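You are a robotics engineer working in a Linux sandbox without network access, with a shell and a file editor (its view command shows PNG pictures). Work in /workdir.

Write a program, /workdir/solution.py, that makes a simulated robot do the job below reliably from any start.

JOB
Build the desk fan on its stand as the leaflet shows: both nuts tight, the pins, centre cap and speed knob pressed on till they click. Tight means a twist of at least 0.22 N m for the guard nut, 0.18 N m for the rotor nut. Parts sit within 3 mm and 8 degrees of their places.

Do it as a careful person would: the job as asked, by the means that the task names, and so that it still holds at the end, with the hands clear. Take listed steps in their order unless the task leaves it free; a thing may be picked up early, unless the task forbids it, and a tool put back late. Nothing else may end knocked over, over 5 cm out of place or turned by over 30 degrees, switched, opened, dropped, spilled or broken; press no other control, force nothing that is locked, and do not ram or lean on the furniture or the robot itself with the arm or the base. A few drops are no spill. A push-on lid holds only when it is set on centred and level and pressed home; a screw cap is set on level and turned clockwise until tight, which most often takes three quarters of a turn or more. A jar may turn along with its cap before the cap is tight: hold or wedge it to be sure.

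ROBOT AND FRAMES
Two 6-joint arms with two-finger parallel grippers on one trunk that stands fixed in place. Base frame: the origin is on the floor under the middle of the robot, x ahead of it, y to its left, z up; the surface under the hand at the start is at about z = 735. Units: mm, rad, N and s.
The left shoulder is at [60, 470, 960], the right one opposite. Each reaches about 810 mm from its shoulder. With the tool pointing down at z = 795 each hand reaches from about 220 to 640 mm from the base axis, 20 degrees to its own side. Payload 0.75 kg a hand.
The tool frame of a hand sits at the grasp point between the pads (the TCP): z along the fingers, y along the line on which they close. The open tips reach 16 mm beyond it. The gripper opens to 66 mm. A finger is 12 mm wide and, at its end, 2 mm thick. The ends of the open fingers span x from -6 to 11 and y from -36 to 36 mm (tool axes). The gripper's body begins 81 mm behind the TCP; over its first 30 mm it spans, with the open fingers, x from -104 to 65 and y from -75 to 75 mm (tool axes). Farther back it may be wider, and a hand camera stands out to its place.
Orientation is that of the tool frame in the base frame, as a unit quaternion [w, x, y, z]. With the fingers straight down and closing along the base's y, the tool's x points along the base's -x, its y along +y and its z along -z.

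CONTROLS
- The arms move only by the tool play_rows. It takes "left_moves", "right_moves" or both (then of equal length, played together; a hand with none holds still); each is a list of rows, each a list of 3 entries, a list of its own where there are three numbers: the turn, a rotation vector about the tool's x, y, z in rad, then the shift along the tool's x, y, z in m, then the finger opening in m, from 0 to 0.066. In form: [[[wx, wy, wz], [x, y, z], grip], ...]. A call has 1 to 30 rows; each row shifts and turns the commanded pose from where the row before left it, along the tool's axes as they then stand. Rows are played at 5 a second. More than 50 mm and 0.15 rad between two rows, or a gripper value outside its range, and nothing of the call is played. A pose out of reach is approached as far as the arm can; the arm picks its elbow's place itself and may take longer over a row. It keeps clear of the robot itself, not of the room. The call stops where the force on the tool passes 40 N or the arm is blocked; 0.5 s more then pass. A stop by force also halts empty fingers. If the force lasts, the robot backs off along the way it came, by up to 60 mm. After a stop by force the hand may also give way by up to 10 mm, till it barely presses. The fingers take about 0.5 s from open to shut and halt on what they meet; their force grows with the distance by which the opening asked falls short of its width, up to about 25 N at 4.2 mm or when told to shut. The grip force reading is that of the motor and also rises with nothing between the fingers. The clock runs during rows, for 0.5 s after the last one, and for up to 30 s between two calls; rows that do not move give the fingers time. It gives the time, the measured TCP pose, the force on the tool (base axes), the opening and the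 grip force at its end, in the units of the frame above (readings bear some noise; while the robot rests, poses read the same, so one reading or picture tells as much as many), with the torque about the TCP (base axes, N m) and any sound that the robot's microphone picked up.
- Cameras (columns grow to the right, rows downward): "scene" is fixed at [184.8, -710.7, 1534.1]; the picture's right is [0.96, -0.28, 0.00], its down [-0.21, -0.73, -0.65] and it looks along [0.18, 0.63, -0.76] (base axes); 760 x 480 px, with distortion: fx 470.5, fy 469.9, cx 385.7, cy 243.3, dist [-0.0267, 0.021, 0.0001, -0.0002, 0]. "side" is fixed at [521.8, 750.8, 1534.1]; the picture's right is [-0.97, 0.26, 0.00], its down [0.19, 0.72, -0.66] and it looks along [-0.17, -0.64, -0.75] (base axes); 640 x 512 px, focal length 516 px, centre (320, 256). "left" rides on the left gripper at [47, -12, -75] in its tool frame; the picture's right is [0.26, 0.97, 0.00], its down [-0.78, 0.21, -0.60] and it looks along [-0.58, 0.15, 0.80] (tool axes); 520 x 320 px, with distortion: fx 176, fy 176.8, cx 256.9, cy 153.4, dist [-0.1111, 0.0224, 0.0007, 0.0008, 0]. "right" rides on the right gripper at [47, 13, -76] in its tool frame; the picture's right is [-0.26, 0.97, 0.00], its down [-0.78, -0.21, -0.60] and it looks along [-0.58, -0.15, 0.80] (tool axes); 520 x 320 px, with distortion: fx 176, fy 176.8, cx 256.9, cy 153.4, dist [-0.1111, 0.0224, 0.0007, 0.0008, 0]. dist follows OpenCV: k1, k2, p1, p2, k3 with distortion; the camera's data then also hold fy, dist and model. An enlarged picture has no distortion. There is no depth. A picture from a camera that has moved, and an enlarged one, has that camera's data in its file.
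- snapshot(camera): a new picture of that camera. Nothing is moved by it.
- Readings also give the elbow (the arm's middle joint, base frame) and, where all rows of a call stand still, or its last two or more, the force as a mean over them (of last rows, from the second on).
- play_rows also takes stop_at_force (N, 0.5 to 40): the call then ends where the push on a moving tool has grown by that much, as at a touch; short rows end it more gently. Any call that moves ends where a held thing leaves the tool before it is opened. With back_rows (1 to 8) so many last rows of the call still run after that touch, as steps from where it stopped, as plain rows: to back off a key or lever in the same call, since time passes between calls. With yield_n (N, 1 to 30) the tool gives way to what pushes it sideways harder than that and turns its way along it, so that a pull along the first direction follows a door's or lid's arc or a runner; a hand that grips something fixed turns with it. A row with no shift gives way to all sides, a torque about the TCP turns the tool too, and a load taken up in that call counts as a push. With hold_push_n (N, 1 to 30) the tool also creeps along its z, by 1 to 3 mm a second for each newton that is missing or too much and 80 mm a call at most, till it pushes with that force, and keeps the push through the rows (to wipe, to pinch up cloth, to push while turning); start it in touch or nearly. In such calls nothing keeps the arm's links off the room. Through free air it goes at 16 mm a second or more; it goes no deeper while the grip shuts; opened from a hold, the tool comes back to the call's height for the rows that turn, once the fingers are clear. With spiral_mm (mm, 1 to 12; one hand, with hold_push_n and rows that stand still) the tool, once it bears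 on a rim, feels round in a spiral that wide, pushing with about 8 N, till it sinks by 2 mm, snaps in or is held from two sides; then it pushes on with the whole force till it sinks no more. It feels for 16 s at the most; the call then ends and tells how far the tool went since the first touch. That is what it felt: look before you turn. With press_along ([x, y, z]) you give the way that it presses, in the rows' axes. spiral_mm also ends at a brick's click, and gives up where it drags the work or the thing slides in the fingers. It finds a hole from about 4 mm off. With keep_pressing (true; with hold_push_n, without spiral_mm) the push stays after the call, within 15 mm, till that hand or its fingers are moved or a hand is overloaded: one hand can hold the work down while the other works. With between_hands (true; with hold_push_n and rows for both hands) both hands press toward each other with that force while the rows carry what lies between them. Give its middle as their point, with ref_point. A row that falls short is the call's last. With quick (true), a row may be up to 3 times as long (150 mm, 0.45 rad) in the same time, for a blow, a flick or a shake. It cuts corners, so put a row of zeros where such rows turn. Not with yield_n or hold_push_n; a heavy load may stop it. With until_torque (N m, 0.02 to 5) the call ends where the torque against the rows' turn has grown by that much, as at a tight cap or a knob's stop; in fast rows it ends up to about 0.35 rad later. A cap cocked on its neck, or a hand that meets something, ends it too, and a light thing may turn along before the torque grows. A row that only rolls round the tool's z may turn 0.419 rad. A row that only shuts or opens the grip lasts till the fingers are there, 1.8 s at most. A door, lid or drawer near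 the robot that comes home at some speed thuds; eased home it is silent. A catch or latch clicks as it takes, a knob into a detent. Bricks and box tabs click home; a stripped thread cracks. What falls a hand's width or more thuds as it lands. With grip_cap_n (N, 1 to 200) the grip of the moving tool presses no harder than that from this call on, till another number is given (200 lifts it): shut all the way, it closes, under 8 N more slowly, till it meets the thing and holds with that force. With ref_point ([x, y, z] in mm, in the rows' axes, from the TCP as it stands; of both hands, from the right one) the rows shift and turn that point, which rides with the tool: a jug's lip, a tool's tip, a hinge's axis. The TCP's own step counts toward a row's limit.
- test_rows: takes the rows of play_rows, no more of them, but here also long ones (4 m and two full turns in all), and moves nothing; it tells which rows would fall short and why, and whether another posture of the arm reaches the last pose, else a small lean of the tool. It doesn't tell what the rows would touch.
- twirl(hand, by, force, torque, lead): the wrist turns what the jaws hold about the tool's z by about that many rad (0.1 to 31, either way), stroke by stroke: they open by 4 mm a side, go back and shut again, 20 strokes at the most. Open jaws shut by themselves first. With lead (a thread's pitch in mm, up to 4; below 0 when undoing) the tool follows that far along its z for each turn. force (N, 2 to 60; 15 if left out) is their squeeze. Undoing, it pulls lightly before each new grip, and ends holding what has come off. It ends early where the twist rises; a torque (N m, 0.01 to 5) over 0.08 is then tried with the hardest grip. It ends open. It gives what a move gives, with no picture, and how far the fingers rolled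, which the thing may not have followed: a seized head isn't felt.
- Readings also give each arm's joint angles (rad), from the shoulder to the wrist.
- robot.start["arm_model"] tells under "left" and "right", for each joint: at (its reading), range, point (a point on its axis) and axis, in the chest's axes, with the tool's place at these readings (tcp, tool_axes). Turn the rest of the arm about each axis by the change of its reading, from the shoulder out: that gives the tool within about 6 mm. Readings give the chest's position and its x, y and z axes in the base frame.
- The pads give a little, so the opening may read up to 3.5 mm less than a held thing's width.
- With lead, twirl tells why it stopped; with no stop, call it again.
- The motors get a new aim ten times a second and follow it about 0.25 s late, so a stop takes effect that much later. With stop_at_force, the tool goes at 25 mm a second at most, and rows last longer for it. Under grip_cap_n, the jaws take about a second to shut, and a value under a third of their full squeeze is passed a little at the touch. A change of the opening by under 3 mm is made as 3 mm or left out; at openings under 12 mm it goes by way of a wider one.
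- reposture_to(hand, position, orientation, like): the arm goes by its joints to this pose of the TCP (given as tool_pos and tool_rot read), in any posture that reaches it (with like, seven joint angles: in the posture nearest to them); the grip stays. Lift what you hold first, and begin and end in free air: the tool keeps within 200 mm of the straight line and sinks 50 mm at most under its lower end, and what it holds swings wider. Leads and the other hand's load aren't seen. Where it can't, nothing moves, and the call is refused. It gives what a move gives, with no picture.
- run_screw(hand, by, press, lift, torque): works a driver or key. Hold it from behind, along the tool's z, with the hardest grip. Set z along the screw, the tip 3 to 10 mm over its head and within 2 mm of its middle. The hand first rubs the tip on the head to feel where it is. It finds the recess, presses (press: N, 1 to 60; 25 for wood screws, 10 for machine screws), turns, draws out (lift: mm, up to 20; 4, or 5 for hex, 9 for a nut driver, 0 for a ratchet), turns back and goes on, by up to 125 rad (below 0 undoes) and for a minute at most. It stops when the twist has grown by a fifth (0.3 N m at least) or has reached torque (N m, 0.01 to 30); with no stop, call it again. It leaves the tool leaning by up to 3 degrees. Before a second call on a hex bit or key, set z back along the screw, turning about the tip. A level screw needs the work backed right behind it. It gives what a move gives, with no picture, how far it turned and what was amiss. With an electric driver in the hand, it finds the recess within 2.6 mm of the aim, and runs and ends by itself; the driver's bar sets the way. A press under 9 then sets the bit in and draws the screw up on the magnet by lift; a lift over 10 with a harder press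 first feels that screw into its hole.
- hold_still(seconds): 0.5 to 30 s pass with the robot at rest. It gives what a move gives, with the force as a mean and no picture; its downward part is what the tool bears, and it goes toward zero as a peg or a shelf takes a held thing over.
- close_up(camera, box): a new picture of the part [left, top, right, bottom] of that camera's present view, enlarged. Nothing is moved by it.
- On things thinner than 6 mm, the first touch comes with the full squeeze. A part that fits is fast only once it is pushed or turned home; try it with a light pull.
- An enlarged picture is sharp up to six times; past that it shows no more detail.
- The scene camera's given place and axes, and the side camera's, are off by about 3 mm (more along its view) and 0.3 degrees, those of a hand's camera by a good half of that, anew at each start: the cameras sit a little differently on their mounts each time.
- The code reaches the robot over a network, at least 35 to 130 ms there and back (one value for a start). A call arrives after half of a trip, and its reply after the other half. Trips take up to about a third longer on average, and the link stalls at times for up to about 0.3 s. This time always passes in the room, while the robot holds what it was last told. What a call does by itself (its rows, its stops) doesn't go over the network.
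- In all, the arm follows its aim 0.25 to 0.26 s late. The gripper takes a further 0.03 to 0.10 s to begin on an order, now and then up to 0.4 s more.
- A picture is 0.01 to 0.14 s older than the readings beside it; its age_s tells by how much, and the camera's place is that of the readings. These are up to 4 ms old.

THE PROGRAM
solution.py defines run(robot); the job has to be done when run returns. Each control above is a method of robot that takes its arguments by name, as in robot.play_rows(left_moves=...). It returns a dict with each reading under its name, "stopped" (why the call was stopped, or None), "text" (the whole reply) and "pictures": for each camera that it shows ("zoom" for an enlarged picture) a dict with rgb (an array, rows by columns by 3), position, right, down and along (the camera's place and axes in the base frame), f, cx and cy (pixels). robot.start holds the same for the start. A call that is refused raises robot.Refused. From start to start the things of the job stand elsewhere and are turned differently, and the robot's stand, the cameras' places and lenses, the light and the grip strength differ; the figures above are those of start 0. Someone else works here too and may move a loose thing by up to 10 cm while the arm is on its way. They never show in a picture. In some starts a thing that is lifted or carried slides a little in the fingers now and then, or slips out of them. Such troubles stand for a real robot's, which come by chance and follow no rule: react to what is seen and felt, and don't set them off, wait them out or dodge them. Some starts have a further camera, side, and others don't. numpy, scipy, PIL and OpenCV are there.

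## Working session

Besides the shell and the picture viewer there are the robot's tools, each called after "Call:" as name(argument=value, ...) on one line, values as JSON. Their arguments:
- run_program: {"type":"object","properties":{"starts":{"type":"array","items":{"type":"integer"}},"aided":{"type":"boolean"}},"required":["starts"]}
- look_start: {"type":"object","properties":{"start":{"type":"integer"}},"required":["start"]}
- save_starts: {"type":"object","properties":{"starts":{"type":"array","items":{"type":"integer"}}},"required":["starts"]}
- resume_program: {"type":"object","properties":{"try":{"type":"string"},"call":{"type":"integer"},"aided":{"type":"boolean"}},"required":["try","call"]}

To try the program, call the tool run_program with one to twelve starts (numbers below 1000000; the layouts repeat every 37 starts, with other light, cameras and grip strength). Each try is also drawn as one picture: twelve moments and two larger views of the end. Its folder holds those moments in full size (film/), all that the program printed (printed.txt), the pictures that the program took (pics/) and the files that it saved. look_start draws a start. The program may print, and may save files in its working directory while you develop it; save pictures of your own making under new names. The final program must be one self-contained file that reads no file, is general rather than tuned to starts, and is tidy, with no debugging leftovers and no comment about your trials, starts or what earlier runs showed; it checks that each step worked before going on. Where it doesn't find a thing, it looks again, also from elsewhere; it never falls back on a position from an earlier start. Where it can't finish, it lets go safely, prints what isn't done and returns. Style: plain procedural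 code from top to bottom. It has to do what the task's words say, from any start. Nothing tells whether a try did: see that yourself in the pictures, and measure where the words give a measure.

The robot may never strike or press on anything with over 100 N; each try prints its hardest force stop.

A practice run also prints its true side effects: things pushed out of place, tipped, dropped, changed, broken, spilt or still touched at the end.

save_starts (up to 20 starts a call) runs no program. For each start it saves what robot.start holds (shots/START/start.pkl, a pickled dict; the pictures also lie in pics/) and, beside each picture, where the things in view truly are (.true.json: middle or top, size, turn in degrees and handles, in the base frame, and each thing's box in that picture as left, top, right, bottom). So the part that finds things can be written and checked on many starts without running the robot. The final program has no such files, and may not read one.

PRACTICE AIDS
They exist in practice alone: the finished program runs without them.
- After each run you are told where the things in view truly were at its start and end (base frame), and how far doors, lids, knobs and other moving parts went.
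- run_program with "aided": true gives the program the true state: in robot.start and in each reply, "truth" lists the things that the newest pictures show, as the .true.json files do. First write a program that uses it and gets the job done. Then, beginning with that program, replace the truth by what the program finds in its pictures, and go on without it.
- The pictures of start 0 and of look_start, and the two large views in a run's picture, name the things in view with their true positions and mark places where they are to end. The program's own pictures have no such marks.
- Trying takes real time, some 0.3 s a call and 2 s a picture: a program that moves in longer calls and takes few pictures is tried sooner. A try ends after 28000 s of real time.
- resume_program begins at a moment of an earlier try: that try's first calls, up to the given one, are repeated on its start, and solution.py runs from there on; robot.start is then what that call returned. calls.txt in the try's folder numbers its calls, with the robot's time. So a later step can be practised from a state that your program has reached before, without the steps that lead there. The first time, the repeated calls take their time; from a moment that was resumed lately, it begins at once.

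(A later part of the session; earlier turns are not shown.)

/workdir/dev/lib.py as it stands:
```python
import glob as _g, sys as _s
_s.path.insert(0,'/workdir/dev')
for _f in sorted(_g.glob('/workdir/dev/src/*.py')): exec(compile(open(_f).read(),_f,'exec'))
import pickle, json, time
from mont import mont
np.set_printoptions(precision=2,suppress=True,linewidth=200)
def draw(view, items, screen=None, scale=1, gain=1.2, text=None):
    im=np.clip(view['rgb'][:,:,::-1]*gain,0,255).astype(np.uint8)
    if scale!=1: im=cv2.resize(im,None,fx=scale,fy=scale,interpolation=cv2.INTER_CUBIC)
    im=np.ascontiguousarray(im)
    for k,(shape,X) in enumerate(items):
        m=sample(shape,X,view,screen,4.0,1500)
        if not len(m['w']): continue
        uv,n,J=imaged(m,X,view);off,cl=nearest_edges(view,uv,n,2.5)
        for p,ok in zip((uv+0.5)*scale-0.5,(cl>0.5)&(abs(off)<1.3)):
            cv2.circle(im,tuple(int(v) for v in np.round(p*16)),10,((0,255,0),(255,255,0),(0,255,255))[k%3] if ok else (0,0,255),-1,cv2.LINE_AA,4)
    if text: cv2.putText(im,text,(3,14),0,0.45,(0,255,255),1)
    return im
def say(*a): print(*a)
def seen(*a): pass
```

```bash
cd /workdir/dev/src; cat 60_planning.py 65_finding.py
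```

```text
# ---------------------------------------------------------------- planning grips and ways

# kind: the width between the fingers, the height of the fingertips on the part, and the gap at each open finger
GRIPS = {"stand": (32, 101, 8), "knob": (26, 6, 7), "rear guard": (4, 34, 8), "guard nut": (50, 6, 7),
         "spacer": (20, 4, 7), "hub": (52, 8, 7), "blade": (11, 18, 6), "cover": (52, 7, 7),
         "rotor nut": (28, 6, 7), "front guard": (44, 53, 8), "pin": (13, 4.2, 6), "cap": (38, 3.5, 7)}
TILTS = (0, 15, 28, 38, 47)
RELAY = 1.5  # what it costs to put a part down on its way and take it anew


def tips_at(p, yaw, tilt):
    """The tool's pose with the lower corner of its fingertips at the height of p."""
    return pointing(np.add(p, (0, 0, 4 * abs(np.sin(tilt)))), yaw, tilt) @ frame(-TIP)


def raised(T, mm):
    return frame((0, 0, mm)) @ T


def robot_body(hand):
    """The robot's platform, the arm's own foot, and the place where the other arm is parked."""
    shape, (x, y, z) = new_shape(), SHOULDER[hand]
    add_block(shape, rectangle(-100, 182, -600, 600, z - 228), (0, 0, 100))
    add_disc(shape, z - 128, z - 50, 110, x=x, y=y)
    add_disc(shape, z - 50, z + 50, 62, x=x, y=y)
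    add_block(shape, rectangle(-50, 150, -y * 0.25, -y, JOB.table + 240), (0, 0, 330))
    return shape


def hand_balls(opening):
    """Balls (place and radius) that fill the hand."""
    balls = [(x, side * (opening / 2 + y), z, r) for side in (-1, 1)
             for z, x0, x1, y, r in ((15, 0, 7.5, 1, 1), (9, -1.5, 8, 2.3, 2), (1, -3, 8.5, 4.3, 3),
                                     (-9, -5, 9, 6.8, 4.7), (-22, -7, 10, 10, 7), (-42, -17, 16, 14, 10),
                                     (-65, -17, 16, 14, 10))
             for x in (x0, (x0 + x1) / 2, x1)]
    balls += [(x, y, -97, 17) for x in (-16, 16) for y in (-60, -30, 0, 30, 60)]
    balls += [(50, y, -84, 16) for y in (-12, 12)] + [(x, y, -103, 22) for x in (-84, -50) for y in (-8, 8)]
    balls += [(-88, 0, -135, 28), (-45, 0, -135, 28), (0, 0, -135, 42), (0, 0, -185, 38)]
    return np.array(balls, float)


def distances(shape, points):
    """How far each point lies from the shape's solids."""
    t, out = shape["tubes"], np.full(len(points), 1e3)
    if len(t):
        axis, length = unit(t[:, 3:6] - t[:, :3]), norm(t[:, 3:6] - t[:, :3], axis=1)
        along = points @ axis.T - (t[:, :3] * axis).sum(1)
        square = (points ** 2).sum(1)[:, None] - 2 * points @ t[:, :3].T + (t[:, :3] ** 2).sum(1) - along ** 2
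        radius = np.sqrt(np.maximum(square, 0))
        across = np.maximum(radius - t[:, 6:8].max(1), np.where(t[:, 8] > 0, t[:, 8] - radius, -1e3))
        beyond = np.maximum(-along, along - length)
        outside = np.hypot(np.maximum(across, 0), np.maximum(beyond, 0))
        out = (outside + np.minimum(np.maximum(across, beyond), 0)).min(1)
    for planes in shape["blocks"]:
        out = np.minimum(out, (points @ planes[:, :3].T - planes[:, 3]).max(1))
    return out


def standing(*left_out):
    """The pairs of shape and pose of all things in the room."""
    return [(shape_of(name), where(name)) for name in parts() if name not in left_out] + JOB.walls


def obstacles(hand, things):
    """What the hand must keep clear of: each thing's shape, the inverse of its pose, and its size."""
    return [(shape, inv(X), norm(shape["edges"][:, :3], axis=1).max())
            for shape, X in things + [(robot_body(hand), np.eye(4))]]


def room_around(balls, things, enough=30.0):
    """Each ball's distance to the nearest thing, as far as it is less than enough."""
    room = np.full(len(balls), enough)
    for shape, back, size in things:
        points = apply(back, balls[:, :3])
        near = norm(points, axis=1) < size + balls[:, 3] + enough
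        if near.any():
            room[near] = np.minimum(room[near], distances(shape, points[near]) - balls[near, 3])
    return room


def forearm_balls(hand, q):
    _, points, _ = linkage(hand, q)
    return np.c_[np.linspace(points[3], points[2], 6), np.full(6, 40.0)]


def arm_cost(hand, T, rise):
    """How awkward it is for the arm to come down by rise mm to each tool pose; infinite where it cannot."""
    low, high = joints_to(hand, T), joints_to(hand, raised(T, rise))
    elbow = np.minimum(low[..., 2], high[..., 2])
    roll = np.maximum(abs(low), abs(high))[..., [3, 5]].max(-1)
    cost = (12 * np.maximum(0.95 - elbow, 0) ** 2 + 4 * np.maximum(0.6 - low[..., 4], 0) + 8 * np.maximum(roll - 2.5, 0)
            + 0.1 * abs(low[..., 5]) + 2 * np.arccos(np.clip(-T[..., 2, 2], -1, 1)) ** 2)
    return np.where(np.isnan(cost), np.inf, cost)


def crowding(hand, T, opening, things, rise):
    """How tight it is for the hand to come down by rise mm to T with its fingers so far open."""
    balls = hand_balls(opening)
    wanted = np.clip(2 + 0.12 * (15 - balls[:, 2]), 2, 14)
    balls[:, :3] = apply(T, balls[:, :3])
    swept = [balls + (0, 0, z, 0) for z in np.linspace(0, rise, 4)]
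    room = room_around(np.concatenate(swept + [forearm_balls(hand, joints_to(hand, T))]), things)
    beside = room[:4 * len(balls)].reshape(4, -1).min(0)
    beside = np.minimum(beside, balls[:, 2] - balls[:, 3] - JOB.table + 2 * (balls[:, 3] < 2.5))
    share = min((beside / wanted).min(), room[4 * len(balls):].min() / 15)
    return np.inf if share < 0.5 else 3 * max(1.6 - share, 0) ** 2


def grips_on(kind, X):
    """The tool poses, in the part's frame, that hold it as it stands or lies at X, and the widths that they meet."""
    width, height, _ = GRIPS[kind]
    tilts, turns = np.array(TILTS) * DEG, np.arange(24) * PI / 12
    if lean_of(X) > 45 * DEG:
        middle, heading = apply(X, (0, 0, 7)), np.arctan2(-X[1, 2], -X[0, 2])
        grips = [(upright(yaw=roll * DEG) @ inv(X) @ tips_at((*middle[:2], JOB.table + 2.3), heading + turn, tilt * DEG), width)
                 for turn in (0, PI) for tilt in (-36, -28, -15, 0, 15, 28, 36, 45) for roll in (0, -11, 11)]
    elif kind == "blade":
        grips = [(tips_at((0, 0, height), k * PI / 2, tilt), (width, 6.4)[k % 2]) for k in range(4) for tilt in tilts]
    elif kind == "rear guard":
        grips = [(upright(yaw=turn) @ tips_at((89, 0, height), side * PI / 2, tilt), width)
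                 for turn in turns[np.isin(np.arange(24) % 6, (0, 1, 5))] for side in (-1, 1) for tilt in tilts]
    else:
        centred = frame((2.5 * (kind in TIGHT), 0, 0))  # a nut's axis has to be that of the wrist
        grips = [(tips_at((0, 0, height), turn, tilt) @ centred, width) for turn in turns for tilt in tilts]
    return np.array([T for T, _ in grips]), np.array([w for _, w in grips], float)


def holding_costs(poses, grips, openings, things, rise, head_start=0.0, span=np.inf):
    """The cost of each hand, pose of the part and grip. Only those are worked out that, with their head start,
    come within span of the best; the others count as infinite."""
    tools, known, things = poses[:, None] @ grips, {}, [obstacles(hand, things) for hand in HANDS]
    cost = np.array([arm_cost(hand, tools, rise) for hand in HANDS])
    for hand, T in JOB.tried:
        cost[HANDS.index(hand)] += 1.5 * (norm((tools - T)[..., :3, :] * [300, 300, 300, 1], axis=(-2, -1)) < 90)
    total, best, out = cost + head_start, np.inf, np.full(cost.shape, np.inf)
    for h, p, g in zip(*np.unravel_index(np.argsort(total, None), total.shape)):
        if total[h, p, g] >= best + span:
            break
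        key = (h, openings[g], *np.round(tools[p, g, :3].ravel(), 1))
        if key not in known:
            known[key] = crowding(HANDS[h], tools[p, g], openings[g], things[h], rise)
        out[h, p, g] = cost[h, p, g] + known[key]
        best = min(best, total[h, p, g] + known[key])
    return out


def taking_costs(name, things):
    """The grips on the part, their widths, the openings for them, and the cost of each hand and grip."""
    kind, X = NODES[name]["kind"], where(name)
    grips, widths = grips_on(kind, X)
    openings = np.minimum(widths + 2 * GRIPS[kind][2], 66)
    return grips, widths, openings, holding_costs(X[None], grips, openings, things + [(shape_of(name), X)], 35)


def footprint(shape, X):
    """The outline of a thing on the table's map."""
    return cv2.convexHull(np.int32(apply(X, shape["edges"][:, :3])[:, 1::-1] - CORNER[::-1]))


def free_spots(name):
    """Poses in which the part could rest on the table the way it last did, and what each adds to the cost."""
    X, free = NODES[name]["rest"], JOB.ground.copy()
    for shape, Y in standing(name) + JOB.planned:
        cv2.fillConvexPoly(free, footprint(shape, Y), 0)
    (v, u), radius = cv2.minEnclosingCircle(footprint(shape_of(name), X))
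    middle = np.r_[CORNER + (u, v), 0]
    room = cv2.distanceTransform(free, cv2.DIST_L2, 3)[::25, ::25] - radius
    places, room = np.c_[GRID[::25, ::25][room > 14], np.zeros((room > 14).sum())], room[room > 14]
    turns = np.array([upright(yaw=k * PI / 6) @ moved(X, -middle) for k in range(12)])
    detour = 0.001 * norm((places - where(name)[:3, 3])[:, :2], axis=1) + 0.02 * np.maximum(40 - room, 0)
    return (frame(places)[:, None] @ turns).reshape(-1, 4, 4), np.repeat(detour, len(turns))


def plan(name, goals, rise, straight=False, aside=False, relay=RELAY):
    """The easiest way to take the part to one of the goals, or to a spot on the table if it is easier to go on
    from there (with aside, in any case). With straight, only a grip along its axis will do at the goal."""
    others = standing(name)
    grips, widths, openings, taking = taking_costs(name, others)
    barred = np.where(straight & (grips[:, 2, 2] > -0.999), np.inf, 0)
    putting = holding_costs(goals, grips, widths + 8, [] if aside else others, rise, barred, 4) + barred

    def best_of(total, poses, final):
        h, p, g = np.unravel_index(total.argmin(), total.shape)
        return {"cost": total.min(), "hand": HANDS[h], "grip": grips[g], "width": widths[g], "opening": openings[g],
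                "goal": poses[p], "index": p, "final": final}

    best, onward = best_of(taking + putting + (np.inf if aside else 0), goals, True), putting.min(1, keepdims=True)
    if best["cost"] <= taking.min() + onward.min() + relay:
        return best
    spots, detour = free_spots(name)
    reach = np.array([arm_cost(hand, spots[:, None] @ grips, 35) for hand in HANDS])
    least = (taking + reach).min((0, 2)) + (reach + onward).min((0, 2)) + detour + relay
    for k in np.argsort(least)[:150]:
        if least[k] + 0.2 >= best["cost"]:
            break
        second = holding_costs(spots[k:k + 1], grips, openings, others + JOB.planned, 35, onward, 0) + onward
        first = holding_costs(spots[k:k + 1], grips, openings, others, 35, taking + second.min(), 0) + taking
        best = min(best, best_of(first + second.min() + detour[k] + relay, spots[k:k + 1], False),
                   key=lambda way: way["cost"])
    return best


def held_by(hand):
    return next((name for name in parts() if NODES[name]["parent"] == hand), None)


def way_is_clear(hand, path, opening, things):
    balls, load = hand_balls(opening), held_by(hand)
    if load:
        points = apply(NODES[load]["pose"], skin_of(shape_of(load)))
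        balls = np.r_[balls, np.c_[points, np.zeros(len(points))]]
    for a, b in zip(path, path[1:]):
        swept = []
        for q in np.linspace(a, b, 2 + int(norm(b - a) / 0.04)):
            swept += [np.c_[apply(true_tool(hand, q), balls[:, :3]), balls[:, 3]], forearm_balls(hand, q)]
        swept = np.concatenate(swept)
        if min(room_around(swept, things).min(), (swept[:, 2] - swept[:, 3]).min() - JOB.table) < 14:
            return False
    return True


def skin_of(shape):
    """Some points spread over the shape."""
    edges = shape["edges"]
    total = np.cumsum(norm(edges[:, :3] - edges[:, 3:6], axis=1) + 1e-6)
    marks = np.linspace(0, total[-1], 120, endpoint=False)
    index = np.searchsorted(total, marks)
    share = ((total[index] - marks) / np.diff(total, prepend=0)[index])[:, None]
    return edges[index, :3] * share + edges[index, 3:6] * (1 - share)


def column(hand, T, rise):
    """Joint readings from T straight up by rise, or as far as the arm reaches."""
    path = joints_to(hand, np.array([raised(T, z) for z in np.linspace(0, rise, 1 + int(np.ceil(rise / 25)))]))
    return list(itertools.takewhile(lambda q: not np.isnan(q).any(), path))


def travel(hand, T, opening=None):
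    """Goes up, across and down to T, as low as is clear."""
    start, things = where(hand), obstacles(hand, standing(held_by(hand)))
    widest = max(ARMS[hand]["opening"], opening or 0)
    home = joints_to(hand, pointing((350, 290 * SIDE[hand], JOB.table + 330), -0.55 * SIDE[hand], 20 * DEG))
    for via in ([], [home]):
        for level in np.arange(min(start[2, 3], T[2, 3]), JOB.table + 380, 20):
            rising = [ARMS[hand]["q"]] + column(hand, start, max(level - start[2, 3], 0))[1:]
            sinking = column(hand, T, max(level - T[2, 3], 0))[::-1]
            if sinking and way_is_clear(hand, rising[-1:] + via + sinking[:1], widest, things):
                return follow(hand, rising[1:] + via + sinking, opening, rest=1)
    raise Trouble(f"no clear way for the {hand} arm")


def park(hand):
    """Folds the arm over the robot's own stand, out of the cameras' way."""
    T = pointing((60, 240 * SIDE[hand], JOB.table + 260), -PI / 2 * SIDE[hand])
    if norm(gap(where(hand), T)[:3]) > 40:
        travel(hand, T)


def other_hand(hand):
    return HANDS[1 - HANDS.index(hand)]


# ---------------------------------------------------------------- surveying the table

ON_TABLE = spread((1e3, 1e3, 0.1), (0.05, 0.05, 1e3))
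PATROL = ((400, -0.95), (380, -0.45), (260, -0.2), (470, -0.7), (470, -0.2), (330, 0.15), (300, -1.1))


def names_of(kind):
    count = LOOKS[kind][0]
    return [kind] if count == 1 else [f"{kind} {k + 1}" for k in range(count)]


def rest_on_table(name):
    """Takes in that the part rests on the table."""
    X, rest = where(name), resting(NODES[name]["kind"])
    axis = unit(X[:3, 2] * [1, 1, 0]) if lean_of(rest) > 1 else np.array([0, 0, 1.0])
    pose = frame((*X[:2, 3], rest[2, 3]), rot(np.cross(X[:3, 2], axis)) @ X[:3, :3])
    pin_down(name, None, pose, spread((1e3, 1e3, 0.2), (2, 2, 1e3)) if lean_of(rest) > 1 else ON_TABLE)
    NODES[name]["rest"] = where(name)


def spotted(name, kind, X, camera):
    """Takes in that the camera has shown the part at X."""
    eye = where(camera + " camera")
    sight = unit(apply(inv(eye), X[:3, 3]))
    cov = spread(1.5, 5)
    cov[:3, :3] += np.outer(sight, sight) * 20 ** 2
    if name not in NODES:
        add_node(name, None, X, cov, kind=kind)
    put_node(name, camera + " camera", inv(eye) @ X, cov)
    hang(name, None)
    rest_on_table(name)


def top_views():
    """Views of the table, first from the fixed cameras and then from the hands; the arms keep out of them."""
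    for hand in HANDS:
        park(hand)
    for camera in fixed_cameras():
        yield scan(camera)
    for (radius, heading), hand in itertools.product(PATROL, HANDS):
        heading *= SIDE[hand]
        park(other_hand(hand))
        travel(hand, pointing(apply(upright(*SHOULDER[hand][:2], JOB.table, heading), (radius, 0, 250)), heading), 66)
        yield scan(hand)


def find(names):
    """Searches the table for these parts, from as many places as it takes. Gives those that it did not find."""
    missing = list(names)
    for view in top_views():
        for kind in LOOKS:
            wanted = [name for name in names_of(kind) if name in missing]
            taken = [(shape_of(name), where(name)) for name in parts() if name not in missing]
            for name, X in zip(wanted, sightings(view, kind, len(wanted), taken) if wanted else ()):
                spotted(name, kind, X, view["camera"])
                missing.remove(name)
        if not missing:
            break
    return missing


def calibrate(hand):
    """Learns how the arm's readings err, by looking at the stand and the guards from several postures."""
    park(other_hand(hand))
    for name, turn, height in (("stand", 0.5, 220), ("stand", -0.5, 280), ("guard", 0.0, 160)):
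        if name == "guard":
            name = min(("rear guard", "front guard"), key=lambda n: norm(where(n)[:3, 3] - SHOULDER[hand]))
        target = where(name)[:3, 3]
        heading = np.arctan2(*(target - SHOULDER[hand])[1::-1]) + turn
        poses = [pointing(apply(upright(*target, heading), (-back, 0, height)), heading, tilt * DEG)
                 for back, tilt in ((90, 0), (140, 10), (200, 15), (270, 25), (340, 30))]
        things = obstacles(hand, standing())
        for T in poses:
            if arm_cost(hand, T, 0) < 1.5 and crowding(hand, T, 66, things, 0) < 0.1:
                travel(hand, T)
                for large in (name, *sorted({"stand", "rear guard", "front guard"} - {name})):
                    look(hand, large)
                break


def map_ground(view):
    """Notes where the table is bare or has only parts on it, and the leaflet's board behind them."""
    free = np.uint8(view["wood"])
    depth = free.mean(1)
    first = int(np.argmax(depth > 0.5 * depth.max()))
    for name in parts():
        outline = cv2.convexHull(np.int32(project(view, corners_of(name))))
        cv2.fillConvexPoly(free, outline, 1)
        cv2.polylines(free, [outline], True, 1, 14)
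    free = cv2.medianBlur(free, 5)
    free[:first] = 0
    JOB.edge, JOB.ground = CORNER[0] + first, free
    bulky = cv2.morphologyEx(np.uint8((view["rgb"][..., 0] > 0) & (free == 0)), cv2.MORPH_OPEN, np.ones((25, 25)))
    behind = bulky[first + 300:, ::20]
    foot = np.where(behind.any(0) & (free[first:first + 300, ::20].mean(0) > 0.5), behind.argmax(0), np.nan)
    for k in np.flatnonzero(abs(np.diff(foot)) < 8):
        wall = new_shape()
        add_block(wall, rectangle(0, 20, -5, 25, 0), (70, 0, 290))
        JOB.walls.append((wall, upright(JOB.edge + 300 + foot[k:k + 2].min(), CORNER[1] + 20 * k, JOB.table)))


def survey():
    for hand in HANDS:
        find_own_fingers(hand)
    large = ["stand", "rear guard", "front guard"]
    missing = find(large)
    if missing:
        raise Trouble("could not find the " + ", ".join(missing))
    for camera, name in itertools.product(fixed_cameras(), large):
        look(camera, name)
    for hand in HANDS:
        calibrate(hand)
    missing = find([name for kind in LOOKS for name in names_of(kind) if name not in large])
    for hand in HANDS:
        park(hand)
    map_ground(scan("scene"))
    return missing
```

```bash
cd /workdir/dev/src; cat 70_handling.py 75_site.py
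```

```text
# ---------------------------------------------------------------- taking parts and putting them down

def look_at_load(hand, name):
    """Looks how the part sits in the fingers now."""
    slips = [spread((mm, 0.1, mm), (deg / 4, deg, deg / 4)) for mm, deg in ((0.6, 1), (2.5, 5), (5, 14))]
    loosen(name, slips[0])
    return look(hand, name, *slips[1:], least=0.55)


def check_load(hand, name):
    if ARMS[hand]["width"] < 1 or not look_at_load(hand, name):
        raise Trouble(f"the {name} is not in the hand as it should be")


def grasp(name, way):
    hand, grip = way["hand"], way["grip"]
    park(other_hand(hand))
    hover = max(35, corners_of(name)[:, 2].max() - apply(where(name) @ grip, TIP)[2] + 12)
    travel(hand, raised(where(name) @ grip, hover), way["opening"])
    loosen(name, on_top(1.5, 5 * (NODES[name]["kind"] in ("pin", "blade", "hub"))))
    if not look(hand, name, on_top(6, 20), least=0.58):
        raise Trouble(f"the {name} is not where it was")
    slide_to(hand, raised(where(name) @ grip, hover - 22), 8, rest=1)
    look(hand, name, on_top(6, 20))
    slide_to(hand, where(name) @ grip, 5)
    settle(hand, where(name) @ grip, (1.2, 1.2, 1.5), TIP)
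    set_fingers(hand, 0, 4)
    say("grip", name, ARMS[hand]["width"], gap(where(hand), where(name) @ grip)[:3])  # dev
    if not -7 < ARMS[hand]["width"] - way["width"] < 2 or ARMS[hand]["width"] < 1:
        raise Trouble(f"the fingers did not close on the {name}")
    hang(name, hand)
    loosen(name, spread((0.7, 2, 0.4), (2, 1, 3)))


def take(name, way):
    grasp(name, way)
    slide_to(way["hand"], raised(where(way["hand"]), 28), 7, rest=1)
    check_load(way["hand"], name)


def draw_up(hand, rise):
    follow(hand, column(hand, where(hand), rise)[1:] or [ARMS[hand]["q"]], rest=1)


def let_go(hand, name, parent, by=10):
    """Opens the fingers by so much and draws the hand up from the part, which stays with parent."""
    set_fingers(hand, min(ARMS[hand]["width"] + by, 66), 3)
    hang(name, parent)
    loosen(name, spread(1.2, 2))
    rebase(hand)
    draw_up(hand, max(corners_of(name)[:, 2].max() - apply(where(hand), TIP)[2], 0) + 22)


def put_down(hand, name, X):
    travel(hand, raised(X @ inv(NODES[name]["pose"]), 18))
    look_at_load(hand, name)
    for _ in range(4):
        slide_to(hand, raised(X @ inv(NODES[name]["pose"]), -1.5), 4, rest=1)
        if where(name)[2, 3] - X[2, 3] < 0.7:
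            break
    let_go(hand, name, None)
    rest_on_table(name)
    look(hand, name, on_top(6, 20))


def fetch(name, goals, rise, straight=False):
    """Gets the part into a hand that can take it to one of the goals, by way of the table if need be."""
    for k in range(4):
        way = plan(name, goals, rise, straight, relay=RELAY * (1 + k))
        say("PLAN", name, way["hand"], "cost %.2f" % way["cost"], way["final"], way["goal"][:3, 3].round(), "tilt", (np.arccos(-np.array([(where(name) @ way["grip"])[2, 2], (way["goal"] @ way["grip"])[2, 2]])) / DEG).round())  # dev
        if way["cost"] == np.inf:
            break
        take(name, way)
        if way["final"]:
            return way
        put_down(way["hand"], name, way["goal"])
    raise Trouble(f"no way to bring the {name} to its place")


# ---------------------------------------------------------------- a place to build in

POST, LUG = (0, -112.1), 100.0
# kind: its height on the stand
SEATS = {"knob": 19.7, "rear guard": 94.6, "guard nut": 98.3, "spacer": 110.8, "hub": 120.9, "blade": 125,
         "cover": 139.2, "rotor nut": 153.8, "front guard": 134.3, "pin": 145.3, "cap": 195.3}


def seats_for(kind):
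    """Every pose, in the stand's frame, that a part of this kind may have on the fan."""
    quarters = np.array([upright(yaw=k * PI / 2) for k in range(4)])
    spins = np.array([upright(z=SEATS[kind], yaw=k * PI / 12) for k in range(24)])
    if kind == "pin":
        return (quarters[:, None] @ upright(yaw=PI / 4) @ upright(LUG) @ spins).reshape(-1, 4, 4)
    if kind in ROUND:
        return upright(*POST) @ spins if kind == "knob" else spins
    return quarters @ upright(17 * (kind == "blade"), 0, SEATS[kind])


def reach_costs(points, tilts=TILTS, rise=35):
    """For each hand, how awkward it is to bring the fingertips to the points."""
    return np.array([np.min([arm_cost(hand, pointing(points + (0, 0, 15), np.arctan2(*(points - SHOULDER[hand]).T[1::-1]),
                                                     tilt * DEG), rise) for tilt in tilts], 0) for hand in HANDS])


def loose_parts():
    return [name for name in parts() if NODES[name]["parent"] is None and name not in ("stand", "rack")]


def stages_to(sites):
    """The poses through which the stand slides to each of the sites."""
    here = where("stand")
    turns = wrap(np.arctan2(sites[:, 1, 0], sites[:, 0, 0]) - yaw_of(here))
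    return np.array([frame(here[:3, 3] + share * (sites - here)[:, :3, 3], about_z(yaw_of(here) + share * turns))
                     for share in np.arange(1, 7) / 6])


def site_costs(sites):
    """How hard it is to build the fan with its stand at each of these poses."""
    def at(x, y, z):
        return (sites @ (x, y, z, 1))[:, :3]

    lugs = [np.array([np.min([arm_cost(hand, pointing(at(LUG * np.cos(a), LUG * np.sin(a), 160), yaws + a + turn,
                                                      -45 * DEG), 30) for turn in np.arange(-2, 3) * 25 * DEG], 0)
                      for hand in HANDS]) for yaws in [np.arctan2(sites[:, 1, 0], sites[:, 0, 0])]
            for a in np.arange(1, 8, 2) * PI / 4]
    placing = {"knob": reach_costs(at(*POST, 25), (0, 15)), "guard nut": 3 * reach_costs(at(0, 0, 102), (0,), 90),
               "rotor nut": 3 * reach_costs(at(0, 0, 158), (0,), 40), "pin": np.mean(np.min(lugs, 1), 0) + np.zeros((2, 1))}
    on_shaft, total, back = 1.5 * reach_costs(at(0, 0, 130), rise=70), 0, np.linalg.inv(stages_to(sites))
    for name in loose_parts():
        kind, outline = NODES[name]["kind"], apply(where(name), skin_of(shape_of(name))[::8])
        taking = np.minimum(reach_costs(outline.mean(0, keepdims=True)), 9)
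        near = back[:, :, :2] @ np.c_[outline, np.ones(len(outline))].T
        under = ((abs(near[:, :, 0]) < 80) & (abs(near[:, :, 1] + 35) < 113)).any((0, 2))
        beside = norm(near[-1].mean(-1), axis=1) < 165 * (kind not in ("knob", "rear guard"))
        in_the_way = (under | beside) * RELAY * (4 if "guard" in kind.split()[1:] else 1)
        total = total + (placing.get(kind, on_shaft) + np.maximum(np.minimum(taking - taking.min(), RELAY), in_the_way)).min(0)
    return total


def choose_site():
    """Where the stand should be: where it is, unless another place is much easier."""
    here = where("stand")
    x, y, yaw = np.mgrid[JOB.edge + 55:600:20, -280:281:20, 0:2 * PI - 0.01:PI / 12].reshape(3, -1)
    sites = frame(np.c_[x, y, 0 * x + JOB.table], about_z(yaw))
    free = JOB.ground.copy()
    if "rack" in NODES:
        cv2.fillConvexPoly(free, footprint(SHAPES["rack"], where("rack")), 0)
    foot = stages_to(sites)[1:, :, :2] @ np.c_[SHAPES["stand"]["edges"][:20, :3], np.ones(20)].T
    u, v = np.moveaxis(np.clip(np.int32(foot - CORNER[:, None]), 0, (CELL * CELLS - 1)[:, None]), 2, 0)
    sites = np.r_[[here], sites[(cv2.distanceTransform(free, cv2.DIST_L2, 3)[u, v] > 6).all((0, 2))]]
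    cost = site_costs(sites) + 4 * (np.arange(len(sites)) > 0) + 0.003 * norm((sites - here)[:, :3, 3], axis=1)
    cost += 0.5 * norm((sites - here)[:, :3, 0], axis=1)
    grips, _, _, taking = taking_costs("stand", standing("stand"))
    best = np.argsort(cost)[:300]
    sliding = np.array([arm_cost(hand, stages_to(sites[best])[:, :, None] @ grips, 20).max(0) for hand in HANDS]) + taking
    choice = best[np.argmin(cost[best] + sliding.min((0, 2)) * (best > 0))]
    say("SITE", here[:2, 3], round(yaw_of(here) / DEG), "->", sites[choice][:2, 3], round(yaw_of(sites[choice]) / DEG), "cost", np.array([cost[choice], cost[0], cost.min()]), sliding.min((0, 2))[best == choice])  # dev
    return sites[choice], choice > 0


def in_the_way(name, planned):
    """Whether the part stands where the planned things are to be, or could not be taken from beside the fan."""
    skin = apply(where(name), skin_of(shape_of(name)))
    low = np.r_[skin, skin * (1, 1, 0) + (0, 0, JOB.table + 10)]
    if min(distances(shape, apply(inv(X), low)).min() for shape, X in planned) < 10:
        return True
    later = taking_costs(name, standing(name, "stand") + planned[:3])[3].min()
    return later > taking_costs(name, standing(name))[3].min() + 3


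def make_room(names, planned):
    """Puts aside those of the parts that are in the way of the planned things."""
    site = JOB.planned[0][1]
    for name in sorted(names, key=lambda n: norm(where(n)[:3, 3] - site[:3, 3])):
        if in_the_way(name, planned):
            kind = NODES[name]["kind"]
            way = plan(name, site @ seats_for(kind), 60, kind in TIGHT, aside=True)
            say("ASIDE", name, way["hand"], "cost %.2f" % way["cost"], way["goal"][:3, 3].round())  # dev
            if way["cost"] < np.inf:
                take(name, way)
                put_down(way["hand"], name, way["goal"])


def plan_fan(site):
    JOB.planned = [(SHAPES["stand"], site)] + [(SHAPES[kind], site @ seats_for(kind)[0])
                                               for kind in ("rear guard", "front guard")]


def slide_stand(site):
    """The stand is too heavy for one hand to carry, so it slides over the table with half its weight in the hand."""
    grips, widths, openings, taking = taking_costs("stand", standing("stand"))
    sliding = np.array([arm_cost(hand, stages_to(site[None])[:, :, None] @ grips, 20).max(0) for hand in HANDS])
    h, _, g = np.unravel_index((taking + sliding).argmin(), taking.shape)
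    hand = HANDS[h]
    grasp("stand", {"hand": hand, "grip": grips[g], "width": widths[g], "opening": openings[g]})
    for _ in range(4):
        poses = [raised(X @ grips[g], 13) for X in between(where("stand"), site, 5)]
        if not lead(hand, path_through(hand, poses), rest=2)["stopped"]:
            break
    state(hand, "slid")  # dev
    bear(hand, 0)
    let_go(hand, "stand", None)
    loosen("stand", spread((4, 4, 4), (3, 3, 6)))
    rest_on_table("stand")
    look_at_fan([*fixed_cameras(), hand])


def place_stand():
    site, elsewhere = choose_site()
    plan_fan(site)
    if elsewhere:
        JOB.planned += [(SHAPES["stand"], X) for X in stages_to(site[None])[:, 0]]
        make_room(loose_parts(), JOB.planned[:1] * 3 + JOB.planned[3:])
        slide_stand(site)
        plan_fan(where("stand"))
```

```bash
cd /workdir/dev/src; cat 80_mounting.py 85_nuts.py 90_job.py
```

```text
# ---------------------------------------------------------------- mounting a part

# kind: the part that takes it, and its heights on the stand where it meets something narrow
FITS = {"knob": ("stand", 28.2), "rear guard": ("stand", 97.7), "guard nut": ("stand", 109.5),
        "spacer": ("stand", 167, 136.4), "hub": ("stand", 167, 136.4), "blade": ("hub", 138.9),
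        "cover": ("stand", 167, 155), "rotor nut": ("stand", 167), "front guard": ("rear guard", 139),
        "pin": ("front guard", 158.8), "cap": ("front guard", 201.3)}
FIRMLY = (7, 11, 15, 19, 23, 27, 30)  # N


def fan_for(kind):
    """The stand's frame as the part that takes this kind shows it."""
    base = FITS[kind][0]
    return where(base) @ upright(z=-SEATS.get(base, 0))


def height_of(name):
    return (inv(fan_for(NODES[name]["kind"])) @ where(name))[2, 3]


def mounted():
    return [name for name in parts() if NODES[name]["parent"] not in (None, *HANDS)]


def open_seats(kind):
    seats = seats_for(kind)
    for name in mounted():
        if NODES[name]["kind"] == kind:
            seats = seats[norm((fan_for(kind) @ seats - where(name))[:, :3, 3], axis=1) > 12]
    return seats


def tool_for(name, seat, height):
    """The tool's pose that holds the part over its seat, at this height on the stand."""
    return fan_for(NODES[name]["kind"]) @ raised(seat, height - seat[2, 3]) @ inv(NODES[name]["pose"])


def search_stand(camera):
    """Searches round about for the stand, with all that is on it."""
    X, view = where("stand"), zoom(camera, corners_of("stand"), 130)
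    if view:
        shape = joined(*[(shape_of(name), inv(X) @ where(name)) for name in ["stand"] + mounted()])
        cov, screen = spread((45, 45, 1.5), (0.3, 0.3, 6)), joined(*robot_parts(camera))
        best = max((fit(shape, X @ upright(yaw=k * PI / 12), cov, [view], screen) for k in range(24)),
                   key=lambda found: found["match"] * min(found["count"], 200))
        say("SEARCH", camera, best["match"], best["count"], gap(X, best["pose"]))  # dev
        if best["match"] > 0.68 and best["count"] > 100:
            put_node("stand", None, best["pose"], spread(3, 1.5))
            rest_on_table("stand")
            return True
    return False


def look_at_fan(cameras, *names):
    """Looks how the stand has shifted, and at these parts."""
    loosen("stand", on_top(1, 0.5))
    guard = [name for name in mounted() if name in ("rear guard", "front guard")][-1:]
    for last in (False, True):
        found = [look(camera, "stand", on_top(4, 4), on_top(10, 15), least=0.66) for camera in cameras]
        if any(found) or last or not any(search_stand(camera) for camera in cameras):
            break
    for camera, name in itertools.product(cameras, dict.fromkeys(guard + list(names))):
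        if name != "stand":
            look(camera, name)


def off_seat(name, seat):
    """How far the part is from the seat: mm sideways, mm too high, and degrees."""
    miss = inv(fan_for(NODES[name]["kind"]) @ seat) @ where(name)
    angle = lean_of(miss) if NODES[name]["kind"] in ROUND else norm(rotvec(miss))
    return norm(miss[:2, 3]), miss[2, 3], angle / DEG


def bring(name):
    """Fetches the part and holds it over its place. Gives the hand and the seat."""
    kind = NODES[name]["kind"]
    (base, gate, *_), seats = FITS[kind], open_seats(kind)
    way = fetch(name, fan_for(kind) @ seats, gate - SEATS[kind] + 15, kind in TIGHT)
    hand, seat = way["hand"], seats[way["index"]]
    for height in (45, 20):
        travel(hand, tool_for(name, seat, gate + height))
        check_load(hand, name)
        look_at_fan([*fixed_cameras(), hand], base, name)
    return hand, seat


def line_up(hand, name, seat, gate):
    """Holds the part just over its way in."""
    if height_of(name) < gate + 3:
        slide_to(hand, raised(where(hand), gate + 9 - height_of(name)), 4)
    slide_to(hand, tool_for(name, seat, gate + 6), 5, rest=1)
    check_load(hand, name)
    look_at_fan([hand], FITS[NODES[name]["kind"]][0])
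    ok = settle(hand, tool_for(name, seat, gate + 2.5), (0.6, 1.2, 0.8), NODES[name]["pose"][:3, 3])
    say("lined up", ok, rel(name))  # dev


def press(hand, name, forces, depth=-np.inf):
    """Presses the part down with one force after the other, till it clicks or has sunk to depth."""
    clicks = JOB.clicks
    for force in forces:
        if JOB.clicks == clicks and height_of(name) > depth:
            bear(hand, force, NODES[name]["pose"][:3, 3])
            say("bear", force, ARMS[hand]["force"], rel(name))  # dev


def feel_round(hand):
    """Feels in a spiral for the way in."""
    arm, down = ARMS[hand], (-where(hand)[2, :3]).tolist()
    if not send(hand, [arm["aim"]] * 5, hold_push_n=8, spiral_mm=3, press_along=down)["stopped"]:
        send(hand, [arm["aim"]] * 8, hold_push_n=1, press_along=down)
        arm["aim"] = arm["q"] + SAG


def enter(hand, name, seat, gate):
    """Gets the part past a narrow place. The cap is tight on its peg from the first."""
    forces, inside = FIRMLY if name == "cap" else (4,), max(gate - 2.5, seat[2, 3] + 1.5)
    for _ in range(4):
        line_up(hand, name, seat, gate)
        push_to(hand, tool_for(name, seat, max(gate - 5.5, seat[2, 3] - 2)), 2)
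        say("pushed", rel(name))  # dev
        press(hand, name, forces, inside)
        if height_of(name) > inside:
            feel_round(hand)
            say("spiral", rel(name))  # dev
            press(hand, name, forces, inside)
        check_load(hand, name)
        look_at_fan([hand], FITS[NODES[name]["kind"]][0])
        say("load", rel(name), np.array(off_seat(name, seat)))  # dev
        if height_of(name) < inside + 0.5 and off_seat(name, seat)[0] < 3:
            return
    raise Trouble(f"the {name} does not go in")


def release(hand, name, seat):
    """Lets go of the part and looks whether it sits as it should, unless a click or its twist has shown that."""
    kind = NODES[name]["kind"]
    base = FITS[kind][0]
    bear(hand, 0)
    let_go(hand, name, base)
    loosen(name, spread((0.5, 0.5, 2), 1))
    look_at_fan([*fixed_cameras(), hand], base)
    found = [look(camera, name, spread(3, 6)) for camera in (hand, *fixed_cameras())]
    aside, high, angle = off_seat(name, seat)
    say("DONE", rel(name), np.array([aside, high, angle]), [bool(f) for f in found])  # dev
    if kind not in (*CLICKING, *TIGHT) and (not any(found) or aside > 2.4 or abs(high) > 1.8 or angle > 6.5):
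        hang(name, None)
        raise Trouble(f"the {name} does not sit right")
    spin = 1e3 if kind in ROUND else 1.5
    pin_down(name, base, inv(where(base)) @ fan_for(kind) @ seat, spread((0.4, 0.4, 1), (0.7, 0.7, spin)))


def put_on(name):
    kind, clicks = NODES[name]["kind"], JOB.clicks
    hand, seat = bring(name)
    for gate in FITS[kind][1:]:
        if gate == FITS[kind][1] or height_of(name) > gate - 2.5:
            enter(hand, name, seat, gate)
    if JOB.clicks == clicks:
        push_to(hand, tool_for(name, seat, seat[2, 3] - 1))
        say("down", rel(name))  # dev
        if kind in CLICKING:
            press(hand, name, FIRMLY)
        else:
            press(hand, name, (3, 7), seat[2, 3] + 0.7)
    if kind in CLICKING and JOB.clicks == clicks:
        raise Trouble(f"the {name} did not click")
    release(hand, name, seat)


# ---------------------------------------------------------------- the nuts

STROKE = 2.85  # the wrist rolls from so far on one side to so far on the other


def rolled(hand):
    return -SIDE[hand] * ARMS[hand]["q"][5]


def roll(hand, by, step, **options):
    """Rolls the wrist, clockwise seen from the hand. Gives whether it was stopped."""
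    arm, n = ARMS[hand], int(np.ceil(abs(by) / step + 1e-6))
    for k in range(0, n, 30):
        rows = [[[0, 0, by / n], [0, 0, 0], arm["opening"] / 1000]] * min(30, n - k)
        reply = JOB.robot.play_rows(**{hand + "_moves": rows}, **options)
        take_readings(reply)
        arm["aim"] = arm["q"] if reply["stopped"] else arm["aim"] - np.eye(6)[5] * SIDE[hand] * by / n * len(rows)
        if reply["stopped"]:
            return True
    return False


def regrip(hand, name):
    """Opens, rolls back, looks how high the nut stands and takes it anew."""
    width, height, _ = GRIPS[name]
    bear(hand, 0)
    set_fingers(hand, width + 12)
    hang(name, "stand")
    rebase(hand)
    roll(hand, -STROKE - rolled(hand), 0.41)
    rebase(hand)
    loosen(name, spread((0.5, 0.5, 2), 0.5))
    look_at_fan([hand, *fixed_cameras()], name)
    say("NUT", rel(name), rel("stand", None))  # dev
    for _ in range(2):
        T = where("stand") @ tips_at((0, 0, height_of(name) + height), 0, 0) @ frame((2.5, 0, 0))
        T = T @ upright(yaw=yaw_of(inv(T) @ where(hand)))
        if settle(hand, T, (1.2, 1.5, 1.2)):
            break
    set_fingers(hand, 0, 3)
    say("regrip", gap(where(hand), T)[:3], ARMS[hand]["width"])  # dev
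    hang(name, hand)
    if ARMS[hand]["width"] < width - 8:
        raise Trouble(f"the fingers did not close on the {name}")


def tighten(hand, name, force):
    """Turns the nut on in small steps, and presses on it so that the stand does not turn along. The twist that is
    asked allows for the wrist's friction; it counts only while the fingertips are clear of what is under the nut."""
    bear(hand, force, (0, 0, TIP[2]))
    for _ in range(20):
        roll(hand, 0.03, 0.015)
        say("twist", round(-ARMS[hand]["twist"], 2), round(height_of(name), 1))  # dev
        if -ARMS[hand]["twist"] > TIGHT[name] + 0.16:
            return height_of(name) + GRIPS[name][1] > SEATS[name]
    return False


def screw_on(name):
    seat, force = upright(z=SEATS[name]), 11
    if name in mounted():
        way = plan(name, where(name)[None], 20, True, relay=np.inf)
        hand = way["hand"]
        grasp(name, way)
    else:
        hand, seat = bring(name)
        enter(hand, name, seat, FITS[name][1])
    for _ in range(20):
        step, torque = (0.1, 0.1) if height_of(name) < SEATS[name] + 2.2 else (0.35, 0.2)
        push_to(hand, raised(where(hand), -2.5))
        stopped = roll(hand, STROKE - rolled(hand), step, until_torque=torque)
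        say("stroke", round(rolled(hand), 2), stopped)  # dev
        regrip(hand, name)
        if stopped and height_of(name) < SEATS[name] + 1.2:
            if tighten(hand, name, force):
                return release(hand, name, seat)
            force = min(force + 3, 20)
            regrip(hand, name)
    raise Trouble(f"the {name} does not get tight")


# ---------------------------------------------------------------- when a step fails

def is_fast(name):
    """Whether the part cannot be lifted off where it is."""
    if name in TIGHT:
        aside, high, _ = off_seat(name, upright(z=SEATS[name]))
        return aside < 6 and -6 < high < 7.5
    return name == "stand"


def set_down(hand, name):
    """Puts what the hand holds on the nearest free spot of the table."""
    spots, detour = free_spots(name)
    grip = inv(NODES[name]["pose"])
    cost = holding_costs(spots, grip[None], [66], standing(name) + JOB.planned, 35, detour[:, None], 3)
    cost = cost[HANDS.index(hand), :, 0] + detour
    if cost.min() == np.inf:
        raise Trouble(f"no room to put the {name} down")
    put_down(hand, name, spots[cost.argmin()])


def free_hands():
    """Sets down what the hands still hold and draws them back."""
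    for hand in HANDS:
        name = held_by(hand)
        bear(hand, 0)
        if name and not is_fast(name) and ARMS[hand]["width"] > 1:
            draw_up(hand, 40)
            set_down(hand, name)
        else:
            set_fingers(hand, min(ARMS[hand]["width"] + 12, 66), 3)
            if name:
                hang(name, "stand" if name in TIGHT and is_fast(name) else None)
            draw_up(hand, 60)
    for hand in HANDS:
        park(hand)


def take_stock():
    """Looks whether the stand and the loose parts are where they were, and searches for those that are not."""
    look_at_fan(fixed_cameras())
    gone = [name for name in loose_parts() if not any(look(camera, name, least=0.65) for camera in fixed_cameras())]
    say("GONE", gone)  # dev
    missing = find(gone) if gone else []
    say("MISSING", missing)  # dev


def attempt(step, name):
    """Does the step; after any trouble it clears the hands, looks around and begins the step anew."""
    last = None
    for _ in range(6):
        try:
            if last:
                free_hands()
                take_stock()
            return step(name)
        except (Trouble, JOB.robot.Refused) as trouble:
            say("TROUBLE", trouble)  # dev
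            last = trouble
            JOB.tried += [(hand, where(hand)) for hand in HANDS]
    raise Trouble(last)


# ---------------------------------------------------------------- the job

STEPS = [name for kind in ("stand", *SEATS) for name in names_of(kind)]  # the leaflet's order


def carry_out(name):
    if name == "stand":
        if JOB.ground is None:
            survey()
            checkpoint("survey")  # dev
        return place_stand()
    if name not in NODES and find([name]):
        raise Trouble(f"could not find the {name}")
    if name == "rear guard":
        plan_fan(where("stand"))
        make_room([other for other in loose_parts() if other != name], JOB.planned)
    (screw_on if name in TIGHT else put_on)(name)


def run(robot):
    begin(robot)
    for done, name in enumerate(STEPS):
        try:
            say("=====", name)  # dev
            attempt(carry_out, name)
            checkpoint(name)  # dev
        except Trouble as trouble:
            print(f"Stopped because {trouble}. Not done: {', '.join(STEPS[done:])}.")
            break
    else:
        print("The fan is built.")
    try:
        free_hands()
    except (Trouble, robot.Refused) as trouble:
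        print(f"The hands could not be drawn back: {trouble}.")
```

```bash
cd /workdir/dev; cat exp/base.py exp/none.py x.sh build.py off.py T G S L V; ls exp
```

```text
import gzip, pickle, traceback, os, time
np.set_printoptions(precision=2,suppress=True,linewidth=200)
DEV=SimpleNamespace(n=0,log=open('log.txt','w'),data=[],t=0.0,calls=0,hand=None,real=time.time())
def say(*a):
    print('%6.1f c%d'%(DEV.t,DEV.calls),*a,file=DEV.log,flush=True)
def drawn(view, items, screen=None, text=None):
    im=view['rgb'][:,:,::-1].astype(np.float32);im=np.ascontiguousarray(np.clip(im*np.clip(110/im.mean(),1,2.5),0,255).astype(np.uint8))
    for k,(shape,X) in enumerate(items):
        m=sample(shape,X,view,screen,5.0,900)
        if not len(m['w']): continue
        uv,n,J=imaged(m,X,view);off,cl=nearest_edges(view,uv,n,2.5)
        for p,ok in zip(uv,(cl>0.5)&(abs(off)<1.3)):
            cv2.circle(im,tuple(int(v) for v in np.round(p*16)),12,(0,255,0) if ok else (0,0,255),-1,cv2.LINE_AA,4)
    if text: cv2.putText(im,text,(3,14),0,0.5,(0,255,255),1)
    return im
def seen(name,view,shape,found,screen,good,X):
    DEV.n+=1;g=gap(X,found['pose'])
    txt='%03d %s %s m%.2f n%d s%.0f %s'%(DEV.n,view['camera'],name,found['match'],found['count'],found['surprise'],'' if good else 'BAD')
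    say('  see',txt,g[:3].round(1),(g[3:]/DEG).round(1))
    cv2.imwrite('v%03d.jpg'%DEV.n,drawn(view,[(shape,found['pose'])],screen,txt),[1,85])
    if view['camera'] in HANDS: DEV.data.append(dict(n=DEV.n,name=name,cam=view['camera'],q=ARMS[view['camera']]['q'].copy(),rel=inv(view['pose'])@found['pose'],R=view['pose'][:3,:3],info=found['info'],good=good,parent=NODES[name]['parent'],match=found['match']))
def photo(camera,p,size=30,text=''):
    v=zoom(camera,np.array([p],float),size)
    if v is not None:
        DEV.n+=1;cv2.imwrite('v%03d.jpg'%DEV.n,drawn(v,[],None,'%03d %s'%(DEV.n,text)),[1,85]);say('  photo',DEV.n,camera,text)
class Spy:
    def __init__(s,r): s.r=r;s.start=r.start;s.Refused=r.Refused
    def __getattr__(s,k):
        def f(**kw):
            r=getattr(s.r,k)(**kw);DEV.calls+=1
            if 'time' in r:
                DEV.t=r['time']
                extra=[l for l in r['text'].split('\n') if not l.startswith(('stop','time:','left_','right_','chest','left joints allow','right joints allow'))]
                if extra or r.get('stopped'): say('  <',k,r.get('stopped'),extra)
            return r
        return f
KIND={'fan stand':'stand','brass spacer':'spacer','rotor hub':'hub','fan blade':'blade','hub cover':'cover','guard pin':'pin'}
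def true_pose(t):
    k=KIND.get(t['name'],t['name']);X=upright(*t['centre'][:2],735,t['yaw']*DEG)
    if k=='stand': X=X@upright(0,35)
    if k=='blade': X=X@upright(-29,0)
    if k=='pin': X=X@frame((0,0,6.45),rot((0,PI/2,0)))
    return k,X
def from_truth(truth):
    n={}
    for t in truth:
        k,X=true_pose(t);n[k]=n.get(k,0)+1
        add_node(k+(' %d'%n[k] if k in('blade','pin') else ''),None,X,spread((2,2,0.1),(0.05,0.05,0.01 if k in ROUND and k!='pin' else 3)),kind=k)
job_run=run
def main(robot): job_run(robot)
def run(robot):
    try: main(Spy(robot))
    except Exception: print(traceback.format_exc().strip().split("\n")[-1][:150]);say(traceback.format_exc())
    say('end; real',round(time.time()-DEV.real))
    pickle.dump((DEV.data,NODES,JOB.cov,ARMS,CAMERAS and {k:{a:b for a,b in v.items() if a in('pose','f','dist','centre','size')} for k,v in CAMERAS.items()}),open('state.pkl','wb'))
def checkpoint(tag):
    cams={k:{a:b for a,b in v.items() if a in('pose','f','dist','centre','size')} for k,v in CAMERAS.items()}
    job={k:v for k,v in vars(JOB).items() if k!='robot'}
    with gzip.open('ck_%s.pkl.gz'%tag.replace(' ','_'),'wb') as f: pickle.dump((NODES,ARMS,cams,job,DEV.calls,DEV.t),f)
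    say('CHECKPOINT',tag,'real',round(time.time()-DEV.real))
def restore(robot,path):
    n,a,c,job,DEV.calls,DEV.t=pickle.load(gzip.open(path));NODES.update(n);ARMS.update(a);CAMERAS.update(c);vars(JOB).update(job);JOB.robot=robot
def azimuth(hand,p): return np.arctan2(*(np.array(p)-SHOULDER[hand])[1::-1])
def state(h,tag=''):
    a=ARMS[h];say(tag,'tip',apply(where(h),TIP).round(1),'w',a['width'],'F',a['force'],'pre',gap(tool_at(h,a['q']),tool_at(h,a['aim']-SAG))[:3].round(1))
def rel(name,other='stand'):
    g=inv(where(other))@where(name);return '%s rel %s %s'%(name,g[:3,3],(rotvec(g)/DEG).round(1))
cd /workdir/dev; cat exp/base.py "$@" > exp/cur.py; python build.py exp/cur.py
import sys,glob
parts=sorted(glob.glob('/workdir/dev/src/*.py'))
upto=sys.argv[2] if len(sys.argv)>2 else '99'
txt=''.join(open(f).read() for f in parts if f.split('/')[-1][:2]<=upto)
if len(sys.argv)>1 and sys.argv[1]!='-': txt+='\n'+open(sys.argv[1]).read()
open('/workdir/solution.py','w').write(txt.rstrip()+'\n')
compile(txt,'s','exec');print(len(txt.splitlines()),'lines')
# offline: restore a checkpoint and stub the robot
from lib import *
import gzip
def restore(path):
    n,a,c,job,*_=pickle.load(gzip.open(path));NODES.clear();NODES.update(n);ARMS.update(a);CAMERAS.update(c);vars(JOB).update(job)
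def plot(items=(),name='a'):
    im=np.dstack([JOB.ground*90+40]*3).astype(np.uint8)
    for n in parts():
        cv2.polylines(im,[footprint(shape_of(n),where(n))],True,(0,255,255),1);cv2.putText(im,n,tuple(footprint(shape_of(n),where(n))[0,0]),0,0.4,(255,255,255),1)
    for s,X in list(JOB.walls)+list(items): cv2.polylines(im,[footprint(s,X)],True,(0,0,255),1)
    return im
#!/bin/bash
# T run: troubles per start
for d in /workdir/runs/$1_start*; do echo "## $(basename $d) $(tail -1 $d/log.txt | cut -c1-40) $(grep -v -e Warning -e '# dev' $d/printed.txt | head -1 | cut -c1-90)"
awk '/=====/{s=$4" "$5} /TROUBLE|SEARCH|SITE|ASIDE|thud|crack|passed its limit|blocked|MISSING ..[a-z]/{print "  ["s"]",$0}' $d/log.txt | sed 's/; the commanded pose.*//; s/  */ /g' | cut -c1-${W:-150} | head -${N:-14}; done
#!/bin/bash
# G start [from-pattern] [n]: log without the see lines
d=$(/workdir/dev/L $1 $RUN); grep -v -e "  see " -e "  seed" -e "  photo" -e "None \[.stops so far[^,]*,[^,]*\]$" -e CHECKPOINT -e "^ *[0-9.]* c[0-9]*  tip " $d/log.txt | sed -n "/${2:-SITE}/,\$p" | grep -v "^  File\|^    .*(\|^ *[~^]" | cut -c1-${W:-230} | head -${3:-60}
#!/bin/bash
# S start from n: compact log
W=170 /workdir/dev/G $1 "${2:-SITE}" 3000 | sed 's/^ *[0-9.]* c[0-9]* //' | paste -sd' ' | sed 's/ \(=====\|PLAN\|ASIDE\|grip\|lined\|pushed\|bear\|spiral\|load\|DONE\|TROUBLE\|GONE\|  <\|NUT\|stroke\|  more\|twist\|down\)/\n\1/g' | cut -c1-190 | head -${3:-70}
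#!/bin/bash
# L start [run]: path of newest run folder
ls -d /workdir/runs/${2}*_start$1 | tail -1
#!/bin/bash
# V start cols width n...  montage of v pictures of the newest run
d=$(/workdir/dev/L $1 $RUN); c=$2; w=$3; shift 3; f=""; for n in "$@"; do f="$f $d/v$(printf %03d $((10#$n))).jpg"; done
python /workdir/dev/mont.py /workdir/view/a.png $c $w 1.0 $f
base.py
cur.py
e1.py
e10.py
e11.py
e12.py
e13.py
e14.py
e2.py
e3.py
e4.py
e5.py
e6.py
e7.py
e8.py
e9.py
lib1.py
none.py
```

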